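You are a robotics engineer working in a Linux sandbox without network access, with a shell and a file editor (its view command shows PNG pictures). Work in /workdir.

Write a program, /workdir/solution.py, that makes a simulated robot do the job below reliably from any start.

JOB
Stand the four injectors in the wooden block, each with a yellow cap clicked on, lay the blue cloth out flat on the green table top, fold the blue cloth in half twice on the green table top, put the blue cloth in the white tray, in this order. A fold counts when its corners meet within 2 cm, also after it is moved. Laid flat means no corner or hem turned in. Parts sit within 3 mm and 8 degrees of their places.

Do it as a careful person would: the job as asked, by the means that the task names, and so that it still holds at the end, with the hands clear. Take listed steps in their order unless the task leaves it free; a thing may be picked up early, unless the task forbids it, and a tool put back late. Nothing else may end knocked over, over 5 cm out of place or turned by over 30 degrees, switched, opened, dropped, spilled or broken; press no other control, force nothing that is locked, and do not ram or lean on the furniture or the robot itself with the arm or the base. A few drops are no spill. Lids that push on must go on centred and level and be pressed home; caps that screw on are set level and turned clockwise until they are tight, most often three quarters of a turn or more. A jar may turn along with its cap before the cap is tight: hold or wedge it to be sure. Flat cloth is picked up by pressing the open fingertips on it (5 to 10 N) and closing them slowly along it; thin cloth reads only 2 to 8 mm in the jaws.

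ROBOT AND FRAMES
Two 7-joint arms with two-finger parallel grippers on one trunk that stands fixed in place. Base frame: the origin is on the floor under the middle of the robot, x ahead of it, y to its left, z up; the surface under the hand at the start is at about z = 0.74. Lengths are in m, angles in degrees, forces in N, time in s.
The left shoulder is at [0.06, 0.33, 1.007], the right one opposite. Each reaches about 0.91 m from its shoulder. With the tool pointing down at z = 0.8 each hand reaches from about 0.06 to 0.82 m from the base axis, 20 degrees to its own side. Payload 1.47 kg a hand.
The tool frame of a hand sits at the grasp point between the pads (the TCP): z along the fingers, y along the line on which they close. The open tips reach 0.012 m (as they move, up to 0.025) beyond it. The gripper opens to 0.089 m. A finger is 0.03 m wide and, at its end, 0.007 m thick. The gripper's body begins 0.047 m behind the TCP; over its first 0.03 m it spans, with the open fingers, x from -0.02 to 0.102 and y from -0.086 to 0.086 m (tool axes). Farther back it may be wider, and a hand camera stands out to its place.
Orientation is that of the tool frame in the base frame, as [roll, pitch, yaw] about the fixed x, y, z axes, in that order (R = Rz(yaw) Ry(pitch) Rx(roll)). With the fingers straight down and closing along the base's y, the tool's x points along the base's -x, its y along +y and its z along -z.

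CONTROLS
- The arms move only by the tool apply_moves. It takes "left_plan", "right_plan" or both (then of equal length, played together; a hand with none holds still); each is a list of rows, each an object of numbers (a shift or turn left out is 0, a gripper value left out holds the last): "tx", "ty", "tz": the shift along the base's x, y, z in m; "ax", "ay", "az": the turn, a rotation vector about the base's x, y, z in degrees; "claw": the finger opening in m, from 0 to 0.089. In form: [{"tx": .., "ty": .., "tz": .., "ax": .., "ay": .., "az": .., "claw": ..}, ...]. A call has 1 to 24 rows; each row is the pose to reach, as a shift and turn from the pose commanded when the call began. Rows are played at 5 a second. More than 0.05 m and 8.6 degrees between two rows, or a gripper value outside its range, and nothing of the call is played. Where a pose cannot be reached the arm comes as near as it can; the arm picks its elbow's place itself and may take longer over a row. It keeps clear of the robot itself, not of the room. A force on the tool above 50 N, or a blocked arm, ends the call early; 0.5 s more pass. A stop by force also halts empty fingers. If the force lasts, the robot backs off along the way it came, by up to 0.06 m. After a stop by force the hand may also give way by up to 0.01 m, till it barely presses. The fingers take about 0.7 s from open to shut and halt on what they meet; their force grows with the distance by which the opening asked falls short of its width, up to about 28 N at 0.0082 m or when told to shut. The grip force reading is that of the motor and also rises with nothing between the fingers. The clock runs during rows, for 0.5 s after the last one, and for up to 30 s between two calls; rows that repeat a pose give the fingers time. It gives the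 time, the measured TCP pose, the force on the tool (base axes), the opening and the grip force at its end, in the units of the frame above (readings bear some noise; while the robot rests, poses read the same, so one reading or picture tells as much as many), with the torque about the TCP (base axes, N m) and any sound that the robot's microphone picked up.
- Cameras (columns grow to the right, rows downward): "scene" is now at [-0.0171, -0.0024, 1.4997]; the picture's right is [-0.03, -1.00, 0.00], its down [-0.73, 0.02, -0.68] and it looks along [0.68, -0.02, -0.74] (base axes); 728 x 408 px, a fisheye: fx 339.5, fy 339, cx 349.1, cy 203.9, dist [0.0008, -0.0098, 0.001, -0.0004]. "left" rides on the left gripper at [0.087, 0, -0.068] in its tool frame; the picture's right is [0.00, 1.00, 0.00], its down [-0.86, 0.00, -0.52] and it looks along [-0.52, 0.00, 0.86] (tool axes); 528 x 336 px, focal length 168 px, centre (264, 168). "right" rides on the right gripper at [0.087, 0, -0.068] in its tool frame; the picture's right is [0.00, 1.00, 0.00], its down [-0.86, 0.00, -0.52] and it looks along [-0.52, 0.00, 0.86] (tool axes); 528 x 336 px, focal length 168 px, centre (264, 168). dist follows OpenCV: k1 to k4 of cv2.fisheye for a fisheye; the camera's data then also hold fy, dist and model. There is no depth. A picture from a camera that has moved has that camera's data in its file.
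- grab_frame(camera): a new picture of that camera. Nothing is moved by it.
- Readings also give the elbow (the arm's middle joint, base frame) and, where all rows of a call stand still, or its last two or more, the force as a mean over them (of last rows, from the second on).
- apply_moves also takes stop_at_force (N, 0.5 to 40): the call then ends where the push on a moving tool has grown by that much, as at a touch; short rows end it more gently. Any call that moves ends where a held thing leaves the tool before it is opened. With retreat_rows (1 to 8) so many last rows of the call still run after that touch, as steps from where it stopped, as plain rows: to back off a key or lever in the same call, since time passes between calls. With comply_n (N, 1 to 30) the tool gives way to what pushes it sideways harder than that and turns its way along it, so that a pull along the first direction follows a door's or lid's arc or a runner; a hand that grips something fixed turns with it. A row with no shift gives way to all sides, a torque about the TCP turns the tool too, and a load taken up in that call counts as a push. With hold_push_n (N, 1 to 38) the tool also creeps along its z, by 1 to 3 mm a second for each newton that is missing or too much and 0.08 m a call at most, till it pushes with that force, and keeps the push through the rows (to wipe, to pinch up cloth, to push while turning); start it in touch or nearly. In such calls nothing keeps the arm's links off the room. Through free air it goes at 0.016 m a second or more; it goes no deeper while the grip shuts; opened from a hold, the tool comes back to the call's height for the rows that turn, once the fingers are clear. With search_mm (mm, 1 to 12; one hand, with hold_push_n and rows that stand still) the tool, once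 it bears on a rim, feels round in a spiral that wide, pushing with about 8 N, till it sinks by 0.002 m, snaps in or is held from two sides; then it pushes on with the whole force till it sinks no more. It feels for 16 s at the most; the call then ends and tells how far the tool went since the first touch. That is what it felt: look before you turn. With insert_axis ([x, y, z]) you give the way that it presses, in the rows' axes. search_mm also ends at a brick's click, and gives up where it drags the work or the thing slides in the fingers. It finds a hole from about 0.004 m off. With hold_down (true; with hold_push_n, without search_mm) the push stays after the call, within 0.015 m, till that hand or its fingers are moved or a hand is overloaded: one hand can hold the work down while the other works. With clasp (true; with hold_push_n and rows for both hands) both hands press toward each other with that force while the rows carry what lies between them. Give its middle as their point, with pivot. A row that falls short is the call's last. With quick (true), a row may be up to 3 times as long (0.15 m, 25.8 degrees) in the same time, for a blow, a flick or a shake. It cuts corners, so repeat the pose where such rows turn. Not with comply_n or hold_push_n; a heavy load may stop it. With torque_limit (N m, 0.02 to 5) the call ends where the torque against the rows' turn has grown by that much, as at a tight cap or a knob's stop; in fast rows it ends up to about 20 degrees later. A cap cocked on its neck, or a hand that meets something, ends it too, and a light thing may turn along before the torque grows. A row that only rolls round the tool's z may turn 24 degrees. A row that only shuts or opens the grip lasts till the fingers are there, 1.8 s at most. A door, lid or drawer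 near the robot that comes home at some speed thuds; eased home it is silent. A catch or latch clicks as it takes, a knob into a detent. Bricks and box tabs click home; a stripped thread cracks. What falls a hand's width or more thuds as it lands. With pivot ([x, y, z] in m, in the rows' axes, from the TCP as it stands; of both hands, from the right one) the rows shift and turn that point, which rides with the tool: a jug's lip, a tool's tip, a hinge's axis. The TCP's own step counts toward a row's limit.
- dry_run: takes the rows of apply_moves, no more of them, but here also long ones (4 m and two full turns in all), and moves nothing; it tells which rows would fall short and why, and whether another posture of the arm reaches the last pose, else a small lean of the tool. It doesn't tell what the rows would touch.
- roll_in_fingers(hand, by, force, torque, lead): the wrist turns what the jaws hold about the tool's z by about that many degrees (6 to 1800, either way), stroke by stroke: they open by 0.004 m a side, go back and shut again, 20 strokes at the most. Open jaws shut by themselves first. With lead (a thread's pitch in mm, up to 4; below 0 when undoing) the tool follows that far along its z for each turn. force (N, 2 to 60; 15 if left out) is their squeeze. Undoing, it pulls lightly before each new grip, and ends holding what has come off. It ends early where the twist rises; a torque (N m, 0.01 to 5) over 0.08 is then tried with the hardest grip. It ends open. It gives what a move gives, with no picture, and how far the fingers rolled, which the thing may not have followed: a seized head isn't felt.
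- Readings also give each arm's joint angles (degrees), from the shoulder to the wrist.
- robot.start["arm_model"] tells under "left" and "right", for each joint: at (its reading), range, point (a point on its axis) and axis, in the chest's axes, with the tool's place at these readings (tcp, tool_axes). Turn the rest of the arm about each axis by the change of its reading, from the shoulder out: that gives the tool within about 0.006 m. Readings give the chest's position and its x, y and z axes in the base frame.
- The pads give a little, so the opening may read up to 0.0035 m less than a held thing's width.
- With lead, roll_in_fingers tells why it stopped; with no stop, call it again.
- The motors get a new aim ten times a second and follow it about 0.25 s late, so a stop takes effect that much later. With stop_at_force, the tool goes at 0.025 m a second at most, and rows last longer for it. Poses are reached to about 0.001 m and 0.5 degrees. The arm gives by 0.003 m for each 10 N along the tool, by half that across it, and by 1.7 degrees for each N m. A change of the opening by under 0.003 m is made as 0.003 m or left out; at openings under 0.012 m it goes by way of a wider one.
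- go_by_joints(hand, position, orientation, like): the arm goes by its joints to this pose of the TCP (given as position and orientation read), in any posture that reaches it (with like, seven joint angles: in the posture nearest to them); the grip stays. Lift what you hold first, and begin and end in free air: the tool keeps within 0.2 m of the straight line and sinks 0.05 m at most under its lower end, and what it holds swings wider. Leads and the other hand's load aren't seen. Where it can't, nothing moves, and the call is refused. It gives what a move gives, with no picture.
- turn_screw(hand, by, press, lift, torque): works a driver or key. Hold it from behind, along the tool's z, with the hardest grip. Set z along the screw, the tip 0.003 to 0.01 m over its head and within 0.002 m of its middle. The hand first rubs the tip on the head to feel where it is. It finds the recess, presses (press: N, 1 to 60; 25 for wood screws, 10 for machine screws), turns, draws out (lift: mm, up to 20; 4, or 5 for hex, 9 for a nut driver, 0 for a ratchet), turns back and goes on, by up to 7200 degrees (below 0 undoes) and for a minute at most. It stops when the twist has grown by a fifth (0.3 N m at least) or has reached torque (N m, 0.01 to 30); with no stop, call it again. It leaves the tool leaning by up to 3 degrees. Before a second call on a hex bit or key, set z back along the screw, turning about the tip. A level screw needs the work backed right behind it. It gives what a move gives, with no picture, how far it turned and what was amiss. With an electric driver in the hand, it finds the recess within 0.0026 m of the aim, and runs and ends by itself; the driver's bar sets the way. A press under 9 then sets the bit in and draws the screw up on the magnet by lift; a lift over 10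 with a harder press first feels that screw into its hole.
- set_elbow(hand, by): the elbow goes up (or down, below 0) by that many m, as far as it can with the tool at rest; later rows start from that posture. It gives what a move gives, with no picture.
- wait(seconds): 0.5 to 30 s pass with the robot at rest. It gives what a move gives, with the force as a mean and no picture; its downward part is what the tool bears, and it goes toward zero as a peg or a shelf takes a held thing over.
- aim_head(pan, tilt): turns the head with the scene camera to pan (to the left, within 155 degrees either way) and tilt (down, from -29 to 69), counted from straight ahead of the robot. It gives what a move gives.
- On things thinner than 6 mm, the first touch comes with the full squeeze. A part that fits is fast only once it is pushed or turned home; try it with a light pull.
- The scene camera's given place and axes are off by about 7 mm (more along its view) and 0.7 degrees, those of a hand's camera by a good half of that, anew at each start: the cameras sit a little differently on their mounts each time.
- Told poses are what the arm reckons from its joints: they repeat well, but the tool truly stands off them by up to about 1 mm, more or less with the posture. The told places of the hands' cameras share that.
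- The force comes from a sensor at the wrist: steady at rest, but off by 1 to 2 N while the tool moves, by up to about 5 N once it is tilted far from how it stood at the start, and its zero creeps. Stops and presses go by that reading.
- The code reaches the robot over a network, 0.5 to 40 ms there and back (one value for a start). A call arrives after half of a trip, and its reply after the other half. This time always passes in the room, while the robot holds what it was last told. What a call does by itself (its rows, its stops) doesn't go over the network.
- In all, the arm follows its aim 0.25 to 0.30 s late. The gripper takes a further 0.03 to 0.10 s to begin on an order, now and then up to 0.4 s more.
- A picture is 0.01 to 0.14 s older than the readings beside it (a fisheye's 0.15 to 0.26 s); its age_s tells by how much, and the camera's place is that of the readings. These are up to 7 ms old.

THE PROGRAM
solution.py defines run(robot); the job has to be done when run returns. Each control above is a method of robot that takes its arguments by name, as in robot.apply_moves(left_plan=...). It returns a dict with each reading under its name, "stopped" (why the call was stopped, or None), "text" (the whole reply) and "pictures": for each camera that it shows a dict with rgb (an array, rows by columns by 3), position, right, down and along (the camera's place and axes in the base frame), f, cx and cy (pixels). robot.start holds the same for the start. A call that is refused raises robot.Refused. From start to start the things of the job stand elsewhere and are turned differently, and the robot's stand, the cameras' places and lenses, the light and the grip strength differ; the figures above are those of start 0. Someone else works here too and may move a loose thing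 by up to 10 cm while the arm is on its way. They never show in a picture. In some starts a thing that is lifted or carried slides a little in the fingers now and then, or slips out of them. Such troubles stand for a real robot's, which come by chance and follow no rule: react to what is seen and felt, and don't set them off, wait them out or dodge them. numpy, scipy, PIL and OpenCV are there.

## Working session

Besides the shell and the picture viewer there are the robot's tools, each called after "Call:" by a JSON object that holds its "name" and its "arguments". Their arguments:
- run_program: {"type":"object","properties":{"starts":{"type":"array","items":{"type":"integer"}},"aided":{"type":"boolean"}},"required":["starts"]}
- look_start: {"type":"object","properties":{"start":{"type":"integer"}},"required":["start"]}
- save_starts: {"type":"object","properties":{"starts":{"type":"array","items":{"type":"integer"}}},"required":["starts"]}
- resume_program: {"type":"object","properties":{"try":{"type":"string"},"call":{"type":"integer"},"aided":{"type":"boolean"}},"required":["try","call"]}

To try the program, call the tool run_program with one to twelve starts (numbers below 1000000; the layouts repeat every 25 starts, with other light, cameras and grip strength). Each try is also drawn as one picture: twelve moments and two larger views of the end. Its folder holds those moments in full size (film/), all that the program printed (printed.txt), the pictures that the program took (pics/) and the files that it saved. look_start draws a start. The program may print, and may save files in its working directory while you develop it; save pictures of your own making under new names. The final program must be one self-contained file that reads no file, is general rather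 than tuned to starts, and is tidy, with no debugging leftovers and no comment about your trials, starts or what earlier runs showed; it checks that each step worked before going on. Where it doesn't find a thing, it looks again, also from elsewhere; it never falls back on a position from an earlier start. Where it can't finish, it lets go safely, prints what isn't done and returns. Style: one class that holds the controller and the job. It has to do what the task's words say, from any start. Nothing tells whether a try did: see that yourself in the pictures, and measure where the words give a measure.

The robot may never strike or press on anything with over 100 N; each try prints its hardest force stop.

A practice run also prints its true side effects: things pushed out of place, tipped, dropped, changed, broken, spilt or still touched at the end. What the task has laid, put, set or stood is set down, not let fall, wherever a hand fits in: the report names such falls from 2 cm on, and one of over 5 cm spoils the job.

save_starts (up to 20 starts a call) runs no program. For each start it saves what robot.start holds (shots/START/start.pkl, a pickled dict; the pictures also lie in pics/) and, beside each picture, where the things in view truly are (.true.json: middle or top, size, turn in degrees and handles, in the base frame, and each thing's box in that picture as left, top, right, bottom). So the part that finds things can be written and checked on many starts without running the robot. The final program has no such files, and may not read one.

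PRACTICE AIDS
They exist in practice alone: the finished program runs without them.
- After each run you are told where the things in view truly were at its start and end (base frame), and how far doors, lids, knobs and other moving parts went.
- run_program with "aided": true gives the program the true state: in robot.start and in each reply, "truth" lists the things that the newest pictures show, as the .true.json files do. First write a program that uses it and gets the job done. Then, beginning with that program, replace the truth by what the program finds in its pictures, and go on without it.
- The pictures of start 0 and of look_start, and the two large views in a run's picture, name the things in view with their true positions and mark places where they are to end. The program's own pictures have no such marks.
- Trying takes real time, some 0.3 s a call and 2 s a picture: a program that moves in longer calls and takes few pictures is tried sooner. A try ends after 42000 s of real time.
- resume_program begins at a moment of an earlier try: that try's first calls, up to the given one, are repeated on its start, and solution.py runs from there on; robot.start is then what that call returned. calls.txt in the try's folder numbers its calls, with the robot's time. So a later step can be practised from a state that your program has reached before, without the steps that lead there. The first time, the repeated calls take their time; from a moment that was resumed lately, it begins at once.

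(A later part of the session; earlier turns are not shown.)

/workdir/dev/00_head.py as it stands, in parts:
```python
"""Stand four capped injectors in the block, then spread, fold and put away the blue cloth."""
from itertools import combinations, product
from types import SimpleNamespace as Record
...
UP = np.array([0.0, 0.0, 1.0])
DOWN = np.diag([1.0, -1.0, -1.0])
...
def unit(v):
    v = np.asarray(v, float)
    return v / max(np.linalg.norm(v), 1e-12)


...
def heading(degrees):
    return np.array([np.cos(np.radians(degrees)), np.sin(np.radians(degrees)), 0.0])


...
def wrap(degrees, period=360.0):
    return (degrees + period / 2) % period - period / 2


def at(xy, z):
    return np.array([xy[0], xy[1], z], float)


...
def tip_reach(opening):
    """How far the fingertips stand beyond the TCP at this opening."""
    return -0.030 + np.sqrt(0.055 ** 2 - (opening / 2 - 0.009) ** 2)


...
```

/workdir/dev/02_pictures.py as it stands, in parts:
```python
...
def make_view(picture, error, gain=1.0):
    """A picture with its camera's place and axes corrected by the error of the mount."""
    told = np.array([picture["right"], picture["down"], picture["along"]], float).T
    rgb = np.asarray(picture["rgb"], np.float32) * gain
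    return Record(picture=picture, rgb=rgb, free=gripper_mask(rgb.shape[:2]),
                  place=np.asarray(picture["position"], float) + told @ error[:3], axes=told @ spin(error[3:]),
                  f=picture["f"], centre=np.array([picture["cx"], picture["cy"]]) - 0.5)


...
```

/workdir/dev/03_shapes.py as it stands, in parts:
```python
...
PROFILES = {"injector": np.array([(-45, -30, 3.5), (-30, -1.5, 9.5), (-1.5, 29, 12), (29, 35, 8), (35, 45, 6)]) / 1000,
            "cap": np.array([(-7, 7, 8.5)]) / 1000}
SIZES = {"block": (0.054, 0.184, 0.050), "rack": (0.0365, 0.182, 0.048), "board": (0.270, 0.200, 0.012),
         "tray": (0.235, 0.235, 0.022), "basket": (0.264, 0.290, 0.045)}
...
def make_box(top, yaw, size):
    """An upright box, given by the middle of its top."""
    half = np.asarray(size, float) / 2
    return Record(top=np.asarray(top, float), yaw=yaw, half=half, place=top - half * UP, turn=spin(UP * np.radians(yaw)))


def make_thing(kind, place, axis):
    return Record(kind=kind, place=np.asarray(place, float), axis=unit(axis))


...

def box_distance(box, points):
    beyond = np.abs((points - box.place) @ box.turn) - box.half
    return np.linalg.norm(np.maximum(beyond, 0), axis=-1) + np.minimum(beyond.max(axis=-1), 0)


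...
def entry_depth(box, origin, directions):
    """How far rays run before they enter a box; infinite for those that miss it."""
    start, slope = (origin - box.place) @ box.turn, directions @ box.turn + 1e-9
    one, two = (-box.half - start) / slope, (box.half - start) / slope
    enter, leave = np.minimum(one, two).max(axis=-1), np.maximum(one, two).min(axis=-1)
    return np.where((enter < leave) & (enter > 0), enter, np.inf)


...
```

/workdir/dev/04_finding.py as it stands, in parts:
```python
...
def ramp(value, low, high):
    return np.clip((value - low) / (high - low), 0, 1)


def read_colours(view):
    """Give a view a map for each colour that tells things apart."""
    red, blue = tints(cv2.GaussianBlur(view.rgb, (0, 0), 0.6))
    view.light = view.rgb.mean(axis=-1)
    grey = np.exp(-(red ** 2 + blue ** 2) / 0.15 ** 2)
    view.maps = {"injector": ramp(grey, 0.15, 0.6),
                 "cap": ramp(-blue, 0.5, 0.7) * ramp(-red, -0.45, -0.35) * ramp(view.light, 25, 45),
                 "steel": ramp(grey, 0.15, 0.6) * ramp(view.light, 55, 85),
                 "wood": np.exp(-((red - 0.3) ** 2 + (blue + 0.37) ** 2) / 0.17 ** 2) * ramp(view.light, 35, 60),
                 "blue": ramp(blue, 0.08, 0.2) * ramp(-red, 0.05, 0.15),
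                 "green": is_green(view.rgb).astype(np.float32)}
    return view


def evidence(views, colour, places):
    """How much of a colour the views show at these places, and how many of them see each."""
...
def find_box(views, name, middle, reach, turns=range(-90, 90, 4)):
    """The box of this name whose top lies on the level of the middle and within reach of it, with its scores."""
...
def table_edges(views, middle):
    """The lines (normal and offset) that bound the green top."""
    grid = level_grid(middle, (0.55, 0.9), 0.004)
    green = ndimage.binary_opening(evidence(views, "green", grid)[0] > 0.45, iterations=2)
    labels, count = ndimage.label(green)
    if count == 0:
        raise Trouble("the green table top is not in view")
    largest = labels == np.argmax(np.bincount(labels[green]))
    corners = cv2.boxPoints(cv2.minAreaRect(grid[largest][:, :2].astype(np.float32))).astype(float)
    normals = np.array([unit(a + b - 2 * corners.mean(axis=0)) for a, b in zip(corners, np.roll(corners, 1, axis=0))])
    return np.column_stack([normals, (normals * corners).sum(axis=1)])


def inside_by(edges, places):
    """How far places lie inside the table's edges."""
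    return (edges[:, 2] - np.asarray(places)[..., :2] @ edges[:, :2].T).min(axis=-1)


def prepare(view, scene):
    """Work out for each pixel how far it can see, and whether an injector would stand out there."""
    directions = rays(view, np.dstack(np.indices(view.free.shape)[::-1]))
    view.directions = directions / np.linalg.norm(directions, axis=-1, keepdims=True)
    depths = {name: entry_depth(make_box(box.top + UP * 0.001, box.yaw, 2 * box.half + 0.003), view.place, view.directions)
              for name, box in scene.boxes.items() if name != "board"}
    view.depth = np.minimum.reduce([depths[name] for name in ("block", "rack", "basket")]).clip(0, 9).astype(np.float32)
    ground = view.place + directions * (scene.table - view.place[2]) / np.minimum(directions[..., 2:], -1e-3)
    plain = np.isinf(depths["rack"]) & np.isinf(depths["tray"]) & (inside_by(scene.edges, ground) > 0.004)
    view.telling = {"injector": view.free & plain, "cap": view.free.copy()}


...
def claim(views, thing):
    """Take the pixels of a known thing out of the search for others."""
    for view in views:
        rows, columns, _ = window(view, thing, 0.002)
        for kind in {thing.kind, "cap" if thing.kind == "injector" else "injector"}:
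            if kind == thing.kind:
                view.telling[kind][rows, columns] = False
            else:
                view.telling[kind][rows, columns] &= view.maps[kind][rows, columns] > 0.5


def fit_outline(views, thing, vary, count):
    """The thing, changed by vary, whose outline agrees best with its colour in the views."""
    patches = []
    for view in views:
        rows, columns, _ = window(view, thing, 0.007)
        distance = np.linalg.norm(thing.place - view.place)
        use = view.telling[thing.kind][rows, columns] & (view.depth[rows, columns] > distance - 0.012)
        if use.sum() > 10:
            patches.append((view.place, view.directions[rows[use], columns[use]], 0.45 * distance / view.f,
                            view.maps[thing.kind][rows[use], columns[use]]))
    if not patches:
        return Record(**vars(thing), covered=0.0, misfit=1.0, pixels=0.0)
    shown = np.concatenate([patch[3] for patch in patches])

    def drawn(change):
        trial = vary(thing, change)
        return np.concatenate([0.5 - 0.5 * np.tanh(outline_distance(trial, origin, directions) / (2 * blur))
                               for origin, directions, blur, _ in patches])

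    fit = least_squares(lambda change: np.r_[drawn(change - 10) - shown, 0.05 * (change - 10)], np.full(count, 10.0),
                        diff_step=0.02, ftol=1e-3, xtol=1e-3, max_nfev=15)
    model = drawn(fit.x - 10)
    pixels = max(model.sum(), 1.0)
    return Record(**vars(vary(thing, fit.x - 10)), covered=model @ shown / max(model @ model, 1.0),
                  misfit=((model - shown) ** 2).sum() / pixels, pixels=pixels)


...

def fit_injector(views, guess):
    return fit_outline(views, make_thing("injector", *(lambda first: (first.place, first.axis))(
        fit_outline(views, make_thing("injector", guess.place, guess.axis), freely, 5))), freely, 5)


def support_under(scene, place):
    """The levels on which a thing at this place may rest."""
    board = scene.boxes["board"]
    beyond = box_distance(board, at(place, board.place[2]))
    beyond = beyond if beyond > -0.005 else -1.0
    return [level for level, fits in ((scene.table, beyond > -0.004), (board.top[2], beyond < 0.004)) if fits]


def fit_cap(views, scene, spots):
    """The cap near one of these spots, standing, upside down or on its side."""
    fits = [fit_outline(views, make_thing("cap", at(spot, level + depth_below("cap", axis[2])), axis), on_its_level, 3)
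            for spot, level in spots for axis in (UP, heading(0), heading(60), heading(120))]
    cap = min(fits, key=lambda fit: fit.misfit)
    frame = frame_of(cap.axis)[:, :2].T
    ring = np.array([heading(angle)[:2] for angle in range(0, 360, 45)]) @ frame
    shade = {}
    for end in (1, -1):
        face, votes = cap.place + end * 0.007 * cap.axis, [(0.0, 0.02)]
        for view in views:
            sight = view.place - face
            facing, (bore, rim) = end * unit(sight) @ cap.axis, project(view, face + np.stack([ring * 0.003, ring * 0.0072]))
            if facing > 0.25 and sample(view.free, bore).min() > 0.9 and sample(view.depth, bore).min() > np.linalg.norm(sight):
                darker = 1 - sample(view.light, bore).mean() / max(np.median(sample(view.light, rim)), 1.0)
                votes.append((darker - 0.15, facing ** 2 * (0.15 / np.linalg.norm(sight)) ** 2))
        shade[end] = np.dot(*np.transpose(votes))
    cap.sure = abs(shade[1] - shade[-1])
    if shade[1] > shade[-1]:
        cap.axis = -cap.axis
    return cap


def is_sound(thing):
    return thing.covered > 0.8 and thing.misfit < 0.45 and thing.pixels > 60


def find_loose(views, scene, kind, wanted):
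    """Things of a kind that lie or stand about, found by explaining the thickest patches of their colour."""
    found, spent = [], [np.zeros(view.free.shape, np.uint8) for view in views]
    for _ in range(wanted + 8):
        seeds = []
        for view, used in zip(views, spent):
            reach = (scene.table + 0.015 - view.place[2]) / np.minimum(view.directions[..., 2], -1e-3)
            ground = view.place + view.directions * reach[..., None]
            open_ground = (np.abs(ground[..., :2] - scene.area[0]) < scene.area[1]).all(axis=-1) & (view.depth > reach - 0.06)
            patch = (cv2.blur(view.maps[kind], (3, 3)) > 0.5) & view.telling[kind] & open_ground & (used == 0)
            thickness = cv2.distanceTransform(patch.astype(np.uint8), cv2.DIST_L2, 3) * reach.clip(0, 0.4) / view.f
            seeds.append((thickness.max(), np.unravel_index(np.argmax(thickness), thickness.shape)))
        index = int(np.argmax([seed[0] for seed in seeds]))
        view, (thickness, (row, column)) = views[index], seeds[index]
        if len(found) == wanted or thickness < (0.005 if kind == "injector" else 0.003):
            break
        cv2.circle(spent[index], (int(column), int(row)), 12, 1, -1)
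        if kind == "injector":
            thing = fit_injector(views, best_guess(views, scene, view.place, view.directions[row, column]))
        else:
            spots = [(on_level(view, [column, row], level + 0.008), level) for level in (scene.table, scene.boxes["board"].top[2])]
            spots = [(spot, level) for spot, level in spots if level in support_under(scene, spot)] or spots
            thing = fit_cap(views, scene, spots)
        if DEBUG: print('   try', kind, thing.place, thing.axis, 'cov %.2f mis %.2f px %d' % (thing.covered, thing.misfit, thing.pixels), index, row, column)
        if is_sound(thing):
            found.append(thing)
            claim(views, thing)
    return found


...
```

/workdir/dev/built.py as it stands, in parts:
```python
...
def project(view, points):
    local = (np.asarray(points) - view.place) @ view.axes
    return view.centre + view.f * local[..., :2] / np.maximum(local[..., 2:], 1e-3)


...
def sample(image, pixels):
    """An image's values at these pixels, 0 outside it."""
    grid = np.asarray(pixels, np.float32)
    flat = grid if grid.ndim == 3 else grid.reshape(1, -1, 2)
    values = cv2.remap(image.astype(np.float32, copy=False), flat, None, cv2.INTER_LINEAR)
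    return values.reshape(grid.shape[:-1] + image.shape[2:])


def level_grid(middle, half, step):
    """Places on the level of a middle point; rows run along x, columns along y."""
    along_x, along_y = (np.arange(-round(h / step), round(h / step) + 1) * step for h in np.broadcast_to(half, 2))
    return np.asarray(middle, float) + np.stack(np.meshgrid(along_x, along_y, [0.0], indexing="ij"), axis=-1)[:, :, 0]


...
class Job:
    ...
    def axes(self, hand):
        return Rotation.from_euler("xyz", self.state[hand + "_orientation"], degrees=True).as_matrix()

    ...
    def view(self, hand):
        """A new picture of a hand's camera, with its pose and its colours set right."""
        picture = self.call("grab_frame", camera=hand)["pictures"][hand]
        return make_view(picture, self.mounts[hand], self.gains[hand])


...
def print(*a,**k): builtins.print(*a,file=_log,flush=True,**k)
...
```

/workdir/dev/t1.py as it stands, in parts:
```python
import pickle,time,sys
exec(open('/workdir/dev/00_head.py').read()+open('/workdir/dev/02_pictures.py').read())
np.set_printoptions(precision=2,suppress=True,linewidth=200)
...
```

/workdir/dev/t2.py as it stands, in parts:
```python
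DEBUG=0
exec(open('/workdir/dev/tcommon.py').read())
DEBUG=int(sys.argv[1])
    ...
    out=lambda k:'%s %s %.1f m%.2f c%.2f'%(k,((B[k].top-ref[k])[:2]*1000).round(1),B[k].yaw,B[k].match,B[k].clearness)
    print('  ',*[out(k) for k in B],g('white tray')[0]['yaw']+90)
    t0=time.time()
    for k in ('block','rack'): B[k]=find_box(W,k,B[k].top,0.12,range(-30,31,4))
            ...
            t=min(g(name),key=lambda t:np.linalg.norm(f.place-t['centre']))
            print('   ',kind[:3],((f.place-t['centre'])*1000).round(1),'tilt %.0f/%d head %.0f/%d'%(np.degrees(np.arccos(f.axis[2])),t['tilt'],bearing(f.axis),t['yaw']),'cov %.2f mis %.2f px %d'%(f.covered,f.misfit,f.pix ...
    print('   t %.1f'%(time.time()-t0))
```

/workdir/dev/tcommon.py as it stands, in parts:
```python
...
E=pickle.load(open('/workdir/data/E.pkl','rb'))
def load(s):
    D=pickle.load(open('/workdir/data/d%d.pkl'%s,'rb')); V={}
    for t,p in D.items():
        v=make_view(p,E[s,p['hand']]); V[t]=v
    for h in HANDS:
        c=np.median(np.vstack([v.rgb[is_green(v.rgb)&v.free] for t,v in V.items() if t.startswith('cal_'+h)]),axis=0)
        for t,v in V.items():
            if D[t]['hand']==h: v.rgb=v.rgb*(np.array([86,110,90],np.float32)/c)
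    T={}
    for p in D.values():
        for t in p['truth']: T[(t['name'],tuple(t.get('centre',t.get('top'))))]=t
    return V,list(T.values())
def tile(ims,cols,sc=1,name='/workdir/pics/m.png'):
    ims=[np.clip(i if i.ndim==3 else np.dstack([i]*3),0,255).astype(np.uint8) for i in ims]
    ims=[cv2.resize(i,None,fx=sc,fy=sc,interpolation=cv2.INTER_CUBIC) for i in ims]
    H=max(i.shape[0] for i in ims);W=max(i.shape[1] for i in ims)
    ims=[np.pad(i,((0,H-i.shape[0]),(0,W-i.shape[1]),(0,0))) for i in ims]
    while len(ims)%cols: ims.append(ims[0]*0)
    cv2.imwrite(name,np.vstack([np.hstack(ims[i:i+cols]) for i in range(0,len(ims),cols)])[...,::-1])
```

View /workdir/pics/m.png

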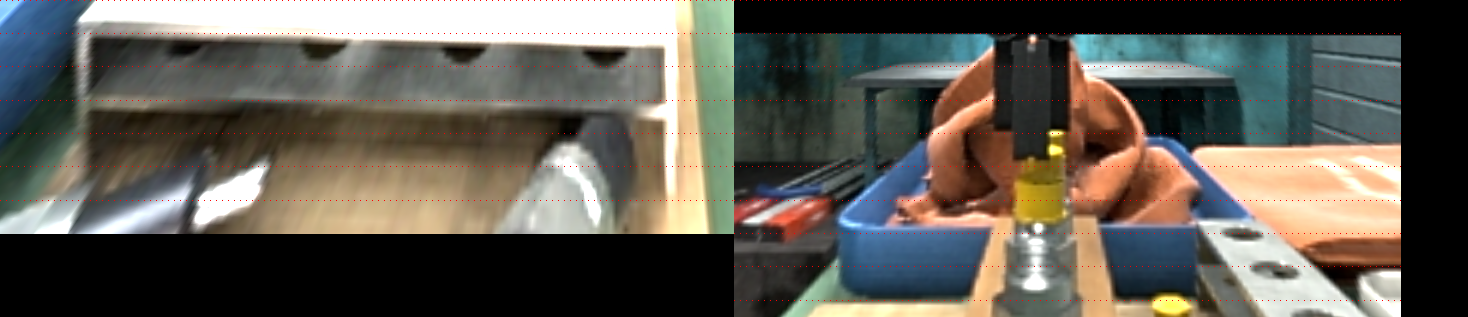

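```bash
cd /workdir && python3 - <<'E'
import re
p='dev/04_finding.py'; s=open(p).read()
s=s.replace('''    view.maps = {"injector": ramp(grey, 0.15, 0.6),
                 "cap": ramp(-blue, 0.5, 0.7) * ramp(-red, -0.45, -0.35) * ramp(view.light, 25, 45),
''','''    yellow = ramp(-blue - 0.7 * np.maximum(red - 0.22, 0), 0.48, 0.68) * ramp(view.light, 10, 20)
    view.maps = {"injector": ramp(grey, 0.15, 0.6),
                 "cap": np.maximum(cv2.morphologyEx(yellow, cv2.MORPH_CLOSE, np.ones((3, 3))), enclosed(yellow > 0.5)),
''')
s=s.replace('''def read_colours(view):''','''def enclosed(mask):
    return (ndimage.binary_fill_holes(mask) & ~mask).astype(np.float32)


def read_colours(view):''')
s=s.replace("(inside_by(scene.edges, ground) > 0.004)","(inside_by(scene.edges, ground) > 0.016)")
s=s.replace('''    depths = {name: entry_depth(make_box(box.top + UP * 0.001, box.yaw, 2 * box.half + 0.003), view.place, view.directions)
              for name, box in scene.boxes.items() if name != "board"}
    view.depth = np.minimum.reduce([depths[name] for name in ("block", "rack", "basket")]).clip(0, 9).astype(np.float32)
''','''    depths = {name: entry_depth(make_box(box.top + UP * 0.001, box.yaw, 2 * box.half + 0.003), view.place, view.directions)
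              for name, box in scene.boxes.items() if name != "board"}
    rack = scene.boxes["rack"]
    solid = [entry_depth(box, view.place, view.directions) for box in (scene.boxes["board"], *rack_parts(rack))]
    view.depth = np.minimum.reduce([depths["block"], depths["basket"], *solid]).clip(0, 9).astype(np.float32)
''')
s=s.replace('''        for kind in {thing.kind, "cap" if thing.kind == "injector" else "injector"}:
            if kind == thing.kind:
                view.telling[kind][rows, columns] = False
            else:
                view.telling[kind][rows, columns] &= view.maps[kind][rows, columns] > 0.5
''','''        for kind, telling in view.telling.items():
            telling[rows, columns] &= (view.maps[kind][rows, columns] > 0.5) & (kind != thing.kind)
''')
s=s.replace("(view.depth[rows, columns] > distance - 0.012)","(view.depth[rows, columns] > distance - 0.008)")
s=s.replace("return Record(**vars(thing), covered=0.0, misfit=1.0, pixels=0.0)","return make_thing(thing.kind, thing.place, thing.axis)")
s=s.replace('''    pixels = max(model.sum(), 1.0)
    return Record(**vars(vary(thing, fit.x - 10)), covered=model @ shown / max(model @ model, 1.0),
                  misfit=((model - shown) ** 2).sum() / pixels, pixels=pixels)
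''','''    fitted = vary(thing, fit.x - 10)
    fitted.misfit = ((model - shown) ** 2).sum() / max(model.sum(), 1.0)
    fitted.sound = model @ shown > 0.75 * (model @ model) and fitted.misfit < 0.42 and model.sum() > 60
    return fitted
''')
a=s.index('def fit_injector'); b=s.index('def fit_cap')
s=s[:a]+'''def supports(scene, place):
    """The levels on which a thing at this place may rest."""
    board = scene.boxes["board"]
    beyond = (np.abs((place - board.top) @ board.turn) - board.half)[:2].max()
    return [level for level, fits in ((scene.table, beyond > -0.004), (board.top[2], beyond < 0.004)) if fits]


def fit_injector(views, scene, guess):
    """The injector near a guess; one that lies flat is held to the level on which it lies."""
    found = fit_outline(views, fit_outline(views, guess, freely, 5), freely, 5)
    if found.sound and abs(found.axis[2]) < 0.17:
        resting = min((level + 0.0124 for level in supports(scene, found.place)), key=lambda z: abs(z - found.place[2]))
        flat = fit_outline(views, make_thing("injector", at(found.place, resting), found.axis * [1, 1, 0]), on_its_level, 3)
        if flat.misfit < 1.25 * found.misfit + 0.03:
            found = flat
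    shine = evidence(views, "steel", found.place + np.outer([0.004, 0.012, 0.02, 0.028], found.axis))[0].max()
    found.sound = found.sound and shine > 0.3 and inside_by(scene.edges, found.place) > 0
    return found


'''+s[b:]
a=s.index('def is_sound'); b=s.index('def find_loose'); s=s[:a]+s[b:]
s=s.replace("fit_injector(views, best_guess","fit_injector(views, scene, best_guess").replace("support_under(","supports(").replace("is_sound(thing)","thing.sound")
s=s.replace("'cov %.2f mis %.2f px %d' % (thing.covered, thing.misfit, thing.pixels)","'mis %.2f' % thing.misfit, thing.sound")
open(p,'w').write(s)
p='dev/03_shapes.py'; s=open(p).read()
s=s.replace("axis=unit(axis))","axis=unit(axis), misfit=9.0, sound=False, sure=0.0)")
s=s.replace('''def box_distance''','''def rack_parts(rack):
    """The two plates of the rack as one slab, and its two end walls."""
    depth, length, height = 2 * rack.half
    return [make_box(rack.top, rack.yaw, (depth, length, 0.024))] + [
        make_box(rack.top + rack.turn[:, 1] * side * (length / 2 - 0.002), rack.yaw, (depth, 0.004, height)) for side in (1, -1)]


def box_distance''')
open(p,'w').write(s)
p='dev/00_head.py'; s=open(p).read()
s=s.replace("from itertools","from functools import lru_cache\nfrom itertools")
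open(p,'w').write(s)
p='dev/t2.py'; s=open(p).read()
s=s.replace("'cov %.2f mis %.2f px %d'%(f.covered,f.misfit,f.pixels)","'mis %.2f'%f.misfit").replace("f>0.5","f>0.38").replace("    print('  ',*[out(k) for k in B],g('white tray')[0]['yaw']+90)\n","")
open(p,'w').write(s)
E
cat > dev/05_planning.py <<'E'

# ---------------------------------------------------------------------- room for the hand

def lattice(xs, ys, zs):
    return np.array(list(product(xs, ys, zs)), float)


@lru_cache(maxsize=None)
def gripper_points(opening):
    """Points on the fingers, body, camera and wrist of a hand, in tool axes."""
    profile = [(0, 7, 15), (4, 7, 15), (8, 7, 15), (13, 12, 15), (21, 12, 15), (29, 12, 15), (38, 13, 15),
               (45, 17, 14), (52, 26, 10), (58, 35, 9), (65, 45, 9), (80, 38, 9)]
    fingers = [(part * wide, side * (opening / 2 + out), tip_reach(opening) - back)
               for back, thick, wide in np.array(profile) / 1000 for side in (1, -1) for out in (0, thick)
               for part in (-1, -0.5, 0, 0.5, 1)]
    ring = np.array([heading(angle) for angle in range(0, 360, 18)])
    square = ring / np.abs(ring).max(axis=1, keepdims=True)
    return np.vstack([fingers, lattice(np.linspace(-0.024, 0.026, 5), np.linspace(-0.051, 0.051, 9), [-0.047]),
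                      *[square * [wide, 0.052, 0] - UP * back for wide, back in ((0.029, 0.065), (0.032, 0.085), (0.037, 0.12))],
                      *[ring * wide - UP * back for wide, back in ((0.05, 0.16), (0.05, 0.21), (0.065, 0.26), (0.065, 0.31))],
                      lattice([-0.06, -0.045], [-0.02, 0, 0.02], [-0.072, -0.093, -0.115]),
                      lattice([0.068, 0.083, 0.098], np.linspace(-0.022, 0.022, 4), [-0.058, -0.09]),
                      lattice([0.112], [-0.022, 0, 0.022], [-0.08])])


def obstacles(scene, *left_out):
    """What a hand must keep clear of: each with its distance function and its bounds."""
    boxes = {name: box for name, box in scene.boxes.items() if not any(box is other for other in left_out)}
    solid = [box for name, box in boxes.items() if name not in ("rack", "board")] + scene.heaps
    solid += rack_parts(boxes["rack"]) if "rack" in boxes else []
    if "board" in boxes:
        solid.append(make_box(boxes["board"].top - UP * 0.001, boxes["board"].yaw, SIZES["board"]))
    if "basket" in boxes:
        basket = boxes["basket"]
        solid += [make_box(basket.top + UP * high, basket.yaw, 2 * basket.half + [-2 * inset, -2 * inset, high])
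                  for high, inset in ((0.045, 0.035), (0.11, 0.08))]
    things = [thing for thing in scene.things if not any(thing is other for other in left_out)]
    return Record(floor=scene.table - 0.001, parts=(
        [(box_distance, box, np.abs(box.turn) @ box.half) for box in solid]
        + [(thing_distance, thing, np.abs(thing.axis) * PROFILES[thing.kind].max() + 0.012) for thing in things]))


def clearance(room, points):
    """The least distance of each set of points from all obstacles, up to 0.02 m."""
    least = np.minimum(points[..., 2] - room.floor, 0.02)
    flat = points.reshape(-1, 3)
    low, high = flat.min(axis=0) - 0.02, flat.max(axis=0) + 0.02
    for distance, shape, bounds in room.parts:
        if (shape.place + bounds > low).all() and (shape.place - bounds < high).all():
            near = points[..., 2] < shape.place[2] + bounds[2] + 0.02
            least[near] = np.minimum(least[near], distance(shape, points[near]))
    return least.min(axis=-1)


def placed(points, poses):
    return np.array([place + points @ axes.T for place, axes in poses])


def hold_attitudes():
    """Tool axes in a thing's frame that close across its axis, by turn about that axis and lean from it."""
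    turn, lean = np.meshgrid(np.arange(0, 360, 15), np.arange(-180, 180, 10), indexing="ij")
    angles = np.stack([turn.ravel(), lean.ravel()], axis=1)
    return (Rotation.from_euler("ZY", angles, degrees=True).as_matrix() @ DOWN).reshape(*turn.shape, 3, 3)


def holds(kind):
    """Ways to have a thing between the pads: where along it, how far aside and how deep, and how wide to open."""
    if kind == "cap":
        spots = [(0.0, aside, 0.017, abs(aside) * 25) for aside in (0, 0.005, -0.005, 0.01, -0.01)]
        depths, spares = ((0.004, 0), (0.002, 0.1), (0.0005, 0.3)), ((0.012, 0), (0.006, 0.3))
    else:
        spots = [(along, 0.0, wide, cost) for along, wide, cost in
                 ((0.019, 0.025, 0), (0.012, 0.025, 0.05), (0.026, 0.025, 0.4), (0.0, 0.025, 0.3), (-0.02, 0.019, 0.5))]
        depths, spares = ((0.009, 0), (0.006, 0.15), (0.003, 0.5)), ((0.014, 0), (0.007, 0.3))
    return [Record(along=along, local=np.array([aside, 0, tip_reach(wide) - depth]), width=wide, opening=round(wide + spare, 4),
                   cost=one + two + three)
            for (along, aside, wide, one), (depth, two), (spare, three) in product(spots, depths, spares)]


def hold_pose(thing, axes, hold):
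    return thing.place + thing.axis * hold.along - axes @ hold.local, axes


def hold_costs(room, thing, axes, ways, leave):
    """What each way of holding costs for want of room, with the hand there and on its way out."""
    bodies = np.array([hold_pose(thing, axes, hold)[0] + gripper_points(hold.opening) @ axes.T for hold in ways])
    free = clearance(room, bodies)
    for by in (0.008, 0.02, 0.04):
        if (free > 0.001).any():
            free[free > 0.001] = np.minimum(free[free > 0.001], clearance(room, bodies[free > 0.001] + leave * by))
    slanted = np.array([hold.along < -0.01 for hold in ways]) & (abs(axes[:, 2] @ thing.axis) > 0.3)
    return np.where((free > 0.001) & ~slanted, 1 - np.minimum(free / 0.005, 1), np.inf)


def attitude_costs(axes, azimuth):
    """A first guess at how awkward tool axes are: tilted, rolled or twisted far from the arm's direction."""
    tilt = np.degrees(np.arccos(np.clip(-axes[..., 2, 2], -1, 1)))
    ahead = axes[..., 0] + np.cross(axes[..., 1], -UP)
    twist = np.abs(wrap(np.degrees(np.arctan2(ahead[..., 1], ahead[..., 0])) - azimuth))
    cost = 0.5 * (tilt / 45) ** 2 + 1.5 * np.abs(axes[..., 2, 1]) + twist / 900 + np.maximum(twist - 115, 0) / 60
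    return np.where((tilt < 63) & (twist < 165), cost, np.inf)

E
python3 dev/t2.py 0 0 3 12 4 9 10 6 7 2 1 | grep -v '^   t '
```

```text
== 0 edge [-1.     0.    -0.264] t 0.4
   block [-0.4  0.3] -0.1 m0.61 c0.26 rack [-0.  0.] -0.2 m0.75 c0.23 holes [0.079 0.078 0.117 0.033] [0.018 0.013 0.548 0.766] t 0.1
    inj [-0.6 -1.  -3.2] tilt 101/94 head -100/80 mis 0.10 0.00
    inj [-3.1 -0.2 -0.6] tilt 90/94 head -82/96 mis 0.17 0.00
    cap [-2.2  0.3  0. ] tilt 180/180 head -180/-14 mis 0.09 0.39
    cap [-1.4  0.7  0. ] tilt 0/0 head 0/-96 mis 0.11 0.11
    cap [-0.9 -0.3  1.5] tilt 90/0 head 130/127 mis 0.14 0.03
    cap [-2.   0.3  0. ] tilt 0/0 head 0/31 mis 0.06 0.07
== 3 edge [-1.     0.019 -0.264] t 0.4
   block [ 1.1 -1.3] 0.2 m0.50 c0.19 rack [-1.   0.2] 0.4 m0.75 c0.15 holes [0.124 0.07  0.09  0.045] [0.096 0.175 0.884 0.155] t 0.1
   MISSING injector 2
    inj [ 3.9  1.9 -0.6] tilt 90/90 head 155/-114 mis 0.19 0.00
    cap [ 0.8  0.8 -2. ] tilt 0/90 head 0/88 mis 0.13 0.62
    cap [ 1.6 -0.1 -1. ] tilt 0/89 head 0/47 mis 0.09 0.25
    cap [ 3.1 -0.4  0. ] tilt 0/0 head 0/75 mis 0.27 0.22
    cap [3.2 0.7 0. ] tilt 0/0 head 0/-95 mis 0.10 0.16
== 12 edge [-1.     0.011 -0.263] t 0.4
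   block [0.6 0.5] -2.0 m0.66 c0.28 rack [ 4.  -0.7] -0.6 m0.81 c0.27 holes [0.022 0.033 0.045 0.074] [0.938 0.031 0.174 0.179] t 0.1
    inj [1.2 1.  0.4] tilt 90/90 head 109/-161 mis 0.13 0.00
    inj [ 2.1 -0.5  1.1] tilt 52/53 head 159/-53 mis 0.09 0.00
    inj [0.7 1.1 0.4] tilt 90/90 head 89/0 mis 0.06 0.00
    cap [0.7 3.8 0.5] tilt 90/90 head -27/0 mis 0.14 0.01
    cap [-1.3  1.3  0. ] tilt 180/180 head -180/-105 mis 0.07 0.36
    cap [-0.2  1.2  0. ] tilt 0/0 head 0/-115 mis 0.08 0.15
    cap [1.1 0.6 0. ] tilt 0/0 head 0/-101 mis 0.09 0.09
== 4 edge [-1.     0.    -0.416] t 0.3
   block [ 0.6 -1.4] -0.3 m0.56 c0.27 rack [-0.6 -2.6] -0.4 m0.75 c0.15 holes [0.014 0.033 0.041 0.009] [0.034 0.063 0.778 0.911] t 0.1
   MISSING injector 2
    cap [0.6 0.5 1.5] tilt 90/180 head -38/0 mis 0.14 0.03
    cap [-0.9  0.   0. ] tilt 180/180 head -180/27 mis 0.04 0.30
    cap [ 0.9 -1.7  0. ] tilt 0/0 head 0/-90 mis 0.11 0.11
    cap [-0.5 -1.3 -2. ] tilt 0/90 head 0/0 mis 0.19 0.10
== 9 edge [-1.     0.    -0.264] t 0.3
   block [0.  0.2] -0.1 m0.54 c0.31 rack [ 1.  -0.9] -0.2 m0.72 c0.24 holes [0.001 0.006 0.001 0.   ] [0.731 0.883 0.874 0.012] t 0.1
    inj [0.1 1.1 2.7] tilt 2/0 head -150/-100 mis 0.16 0.00
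    cap [ 0.2 -0.5  0. ] tilt 0/0 head 0/-26 mis 0.15 0.17
    cap [-0.5  0.1  0. ] tilt 0/0 head 0/-90 mis 0.06 0.08
    cap [-0.7 -0.3  0. ] tilt 180/180 head -180/-175 mis 0.10 0.29
    cap [-0.6 -0.3  0. ] tilt 0/0 head 0/144 mis 0.07 0.10
== 10 edge [-1.     0.    -0.264] t 0.3
   block [-0.3  0.6] 0.3 m0.57 c0.38 rack [-0.2  1.1] 0.4 m0.78 c0.32 holes [0.038 0.023 0.012 0.005] [0.019 0.028 0.94  0.933] t 0.1
    inj [0.1 0.9 0.4] tilt 90/90 head -112/159 mis 0.13 0.00
    inj [0.3 1.2 0.4] tilt 90/90 head -9/80 mis 0.16 0.00
   MISSING cap 2
    cap [ 0.7 -0.6  0. ] tilt 0/0 head 0/135 mis 0.22 0.10
    cap [-0.1  2.3  0.5] tilt 90/90 head 164/-1 mis 0.14 0.00
== 6 edge [-1.     0.    -0.216] t 0.3
   block [ 0.2 -0.3] -0.1 m0.56 c0.32 rack [-0.4 -0.3] -0.1 m0.80 c0.30 holes [0.038 0.016 0.021 0.002] [0.002 0.831 0.011 0.042] t 0.1
    inj [-0.1  1.2 -1.4] tilt 100/94 head 97/-82 mis 0.06 0.00
    inj [-0.1  0.4  0.4] tilt 90/90 head -148/123 mis 0.13 0.00
    inj [-4.6  0.1 -0.6] tilt 90/94 head -179/1 mis 0.12 0.00
    cap [-0.6  0.4  0. ] tilt 0/0 head 0/-55 mis 0.09 0.13
    cap [ 1.1 -0.3  0. ] tilt 0/0 head 0/-62 mis 0.07 0.08
    cap [ 0.6 -0.8  0. ] tilt 0/0 head 0/59 mis 0.23 0.13
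    cap [-0.3  0.2  0.5] tilt 90/90 head 179/-90 mis 0.09 0.00
== 7 edge [-1.     0.    -0.312] t 0.3
   block [0.1 0.6] -0.4 m0.61 c0.30 rack [ 0.3 -0. ] -0.5 m0.77 c0.24 holes [0.051 0.139 0.181 0.034] [0.001 0.634 0.802 0.864] t 0.1
    inj [1.  1.2 0.4] tilt 90/90 head -62/25 mis 0.10 0.00
    cap [1.7 0.1 1.5] tilt 90/0 head -116/-113 mis 0.33 0.01
    cap [-0.2  1.1  0. ] tilt 0/0 head 0/56 mis 0.07 0.10
    cap [0.6 1.2 1.5] tilt 90/0 head -78/-14 mis 0.14 0.01
    cap [-0.5 -0.1  0. ] tilt 0/0 head 0/6 mis 0.24 0.14
== 2 edge [-1.     0.    -0.268] t 0.4
   block [ 1.  -0.1] -0.3 m0.54 c0.25 rack [-0.7  0. ] -0.1 m0.78 c0.20 holes [0.035 0.015 0.02  0.004] [0.568 0.124 0.895 0.114] t 0.1
    inj [ 0.6  0.  -0.6] tilt 90/94 head -83/97 mis 0.11 0.00
    inj [-0.9 -1.4 -0.6] tilt 90/90 head -83/-173 mis 0.12 0.00
    cap [1.3 0.5 0. ] tilt 0/0 head 0/63 mis 0.08 0.12
    cap [1.6 1.3 0. ] tilt 0/0 head 0/176 mis 0.11 0.17
    cap [1.6 1.2 0. ] tilt 0/0 head 0/-57 mis 0.05 0.11
    cap [1.2 0.3 0. ] tilt 0/0 head 0/149 mis 0.27 0.16
== 1 edge [-1.     0.    -0.316] t 0.4
   block [-0.5 -0.2] 0.6 m0.58 c0.33 rack [-1.   0.6] 0.5 m0.69 c0.14 holes [0.109 0.069 0.059 0.024] [0.914 0.85  0.778 0.912] t 0.2
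   MISSING cap 1
    cap [-1.6  0.7  0. ] tilt 0/0 head 0/161 mis 0.28 0.14
    cap [-0.6  0.1  0. ] tilt 0/0 head 0/-95 mis 0.19 0.21
    cap [-1.2 -1.1  0. ] tilt 0/0 head 0/63 mis 0.08 0.09
```

```bash
cd /workdir && cat >> dev/t2.py <<'E'
    if DEBUG:
        IM=globals().get('IM',[])
        for v in (W[0],W[1],W[3]):
            g=level_grid(at(B['board'].top+[0,-0.02,0],0.765),(0.16,0.16),0.0012)[::-1,::-1]; p=project(v,g)
            IM+=[sample(v.rgb,p)*1.3, np.dstack([sample(v.maps['injector'],p)*255,sample(v.maps['cap'],p)*255,(1-sample(v.telling['injector'],p))*160])]
        tile(IM,6)
E
python3 dev/t2.py 1 3 4 10 | grep -v '^   t '|cut -c1-110 | grep -v '^    '
```

```text
== 3 edge [-1.     0.019 -0.264] t 0.4
   block [ 1.1 -1.3] 0.2 m0.50 c0.19 rack [-1.   0.2] 0.4 m0.75 c0.15 holes [0.124 0.07  0.09  0.045] [0.096 0
   try injector [0.482 0.14  0.752] [-0.908  0.42   0.   ] mis 0.19 True 1 127 405
   MISSING injector 2
   try cap [0.281 0.248 0.747] [0. 0. 1.] mis 0.13 True 1 265 319
   try cap [0.287 0.384 0.747] [0. 0. 1.] mis 0.09 True 0 195 140
   try cap [0.314 0.306 0.759] [0. 0. 1.] mis 0.27 True 4 239 320
   try cap [0.309 0.202 0.759] [0. 0. 1.] mis 0.10 True 2 252 313
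== 4 edge [-1.     0.    -0.416] t 0.4
   block [ 0.6 -1.4] -0.3 m0.56 c0.27 rack [-0.6 -2.6] -0.4 m0.75 c0.15 holes [0.014 0.033 0.041 0.009] [0.034
   try injector [0.602 0.412 0.764] [-0.919  0.394  0.   ] mis 0.23 False 4 222 271
   try injector [0.613 0.408 0.764] [ 0.868 -0.496  0.   ] mis 0.25 False 3 157 181
   MISSING injector 2
   try cap [0.46  0.243 0.748] [ 0.787 -0.617 -0.   ] mis 0.14 True 4 133 373
   try cap [0.486 0.239 0.747] [-0. -0. -1.] mis 0.04 True 4 130 355
   try cap [0.486 0.442 0.759] [0. 0. 1.] mis 0.11 True 2 231 222
   try cap [0.676 0.481 0.747] [0. 0. 1.] mis 0.19 True 1 110 233
== 10 edge [-1.     0.    -0.264] t 0.4
   block [-0.3  0.6] 0.3 m0.57 c0.38 rack [-0.2  1.1] 0.4 m0.78 c0.32 holes [0.038 0.023 0.012 0.005] [0.019 0
   try injector [0.479 0.33  0.764] [-0.368 -0.93   0.   ] mis 0.13 True 0 63 205
   try injector [0.34  0.21  0.752] [ 0.987 -0.16   0.   ] mis 0.16 True 4 172 328
   try cap [0.306 0.349 0.759] [0. 0. 1.] mis 0.22 True 4 244 315
   try cap [0.336 0.393 0.759] [0. 0. 1.] mis 0.30 False 4 255 291
   try cap [0.46  0.416 0.76 ] [0.326 0.945 0.   ] mis 0.38 False 4 248 226
   try cap [0.46  0.415 0.76 ] [0.278 0.961 0.   ] mis 0.39 False 3 154 141
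   try cap [0.331 0.434 0.748] [-0.963  0.27  -0.   ] mis 0.14 True 1 235 232
   try cap [0.337 0.392 0.76 ] [-0.993 -0.12  -0.   ] mis 0.28 False 2 233 221
   try cap [0.337 0.392 0.76 ] [-0.993 -0.114 -0.   ] mis 0.28 False 1 234 258
   try cap [0.337 0.392 0.76 ] [-0.994 -0.112 -0.   ] mis 0.28 False 0 167 167
   try cap [0.46  0.417 0.759] [0. 0. 1.] mis 0.38 False 2 157 206
   MISSING cap 2
```

View /workdir/pics/m.png

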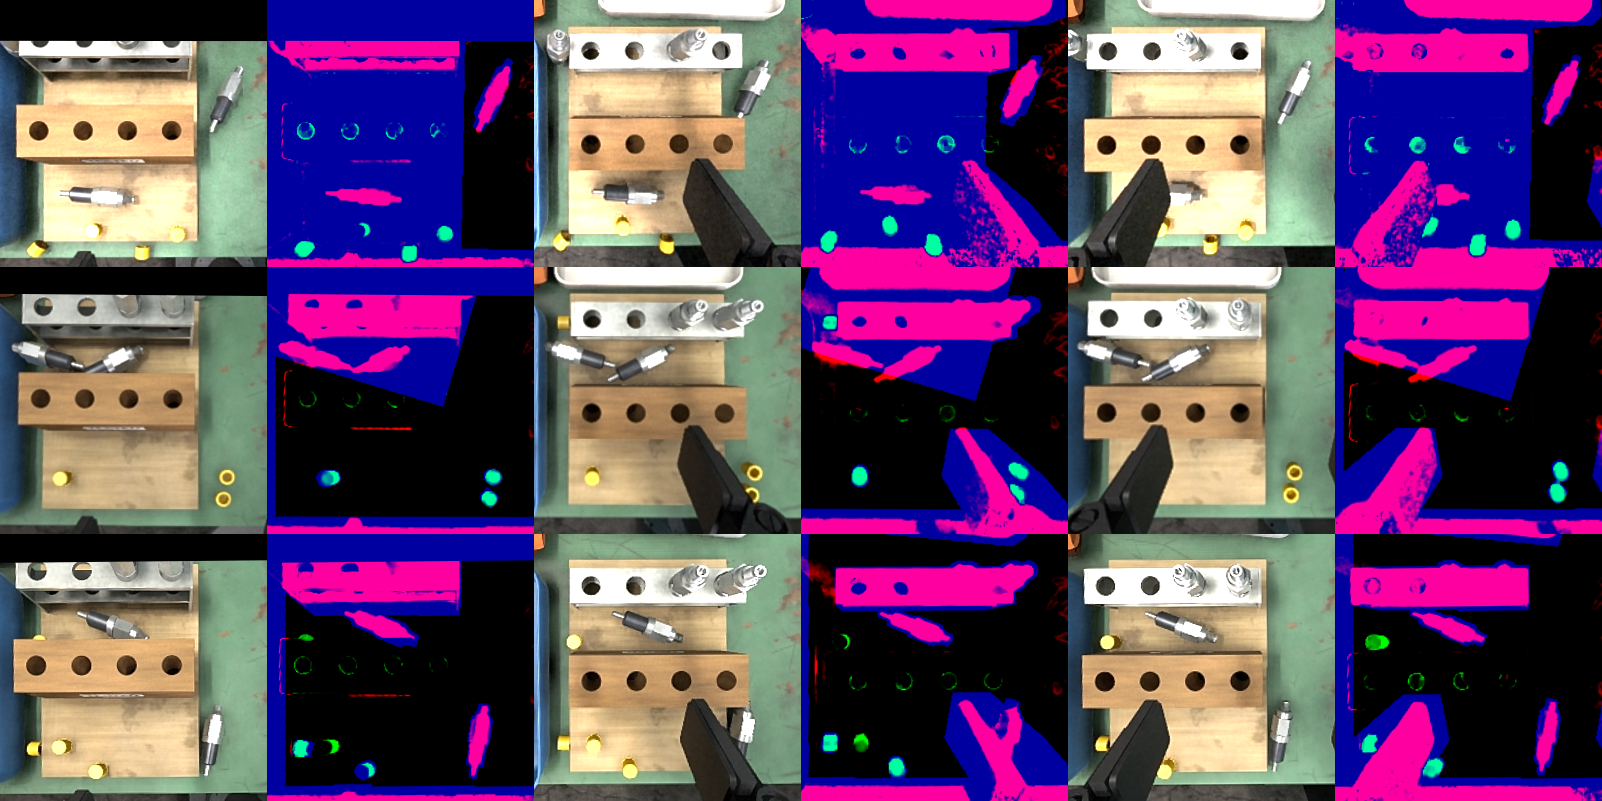

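```bash
cd /workdir && python3 - <<'E'
p='dev/04_finding.py'; s=open(p).read()
s=s.replace("ramp(-blue - 0.7 * np.maximum(red - 0.22, 0), 0.48, 0.68) * ramp(view.light, 10, 20)","ramp(-blue - red, 0.25, 0.45) * ramp(-blue, 0.3, 0.42) * ramp(red, -0.16, -0.06) * ramp(view.light, 10, 20)")
s=s.replace('''    largest = labels == np.argmax(np.bincount(labels[green]))
''','''    largest = green & (np.bincount(labels[green])[labels] > 150)
''')
open(p,'w').write(s)
p='dev/02_pictures.py'; s=open(p).read()
s=s.replace('np.asarray(picture["rgb"], np.float32) * gain','np.minimum(np.asarray(picture["rgb"], np.float32) * gain, 255 * np.min(gain))')
open(p,'w').write(s)
p='dev/tcommon.py'; s=open(p).read()
s=s.replace("v.rgb=v.rgb*(np.array([86,110,90],np.float32)/c)","V[t]=make_view(D[t],E[s,h],np.array([86,110,90],np.float32)/c)")
open(p,'w').write(s)
E
cat > /tmp/g.py <<'E'
DEBUG=0
exec(open('/workdir/dev/tcommon.py').read())
ims=[]
for s in (3,4,7):
    V,T=load(s); S=[read_colours(V['survey_left']),read_colours(V['survey_right'])]
    g=level_grid(at([0.7,0],0.74),(0.55,0.9),0.004)[::-1,::-1]
    e=table_edges(S,at([0.7,0],0.74)); print(e.ravel())
    ims+=[sample(S[0].rgb,project(S[0],g)),np.dstack([evidence(S,'steel',g)[0]*255,evidence(S,'green',g)[0]*255,(inside_by(e,g)>0)*150])]
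    b=find_box(S,'tray',at([0.75,0.2],0.762),0.3,range(-44,46,4)); print(b.top,b.yaw,b.match,[t['centre'] for t in T if t['name']=='white tray'])
tile(ims,2)
E
python3 /tmp/g.py
```

```text
[-1.     0.    -0.268  0.    -1.     0.524  1.     0.     0.816  0.     1.     0.424]
[0.682 0.22  0.762] 3.3028033789398616 0.8721201419830322 [[0.695, 0.215, 0.751]]
[-1.     0.    -0.416 -0.    -1.     0.42   1.     0.     0.812  0.     1.     0.54 ]
[0.728 0.382 0.762] -16.81910347468146 0.5345640182495117 [[0.84, 0.375, 0.751]]
[ 0.     1.     0.496 -1.     0.    -0.312  0.    -1.     0.472  1.     0.     0.828]
[0.759 0.262 0.762] -25.55162318158392 0.578001856803894 [[0.778, 0.266, 0.751]]
```

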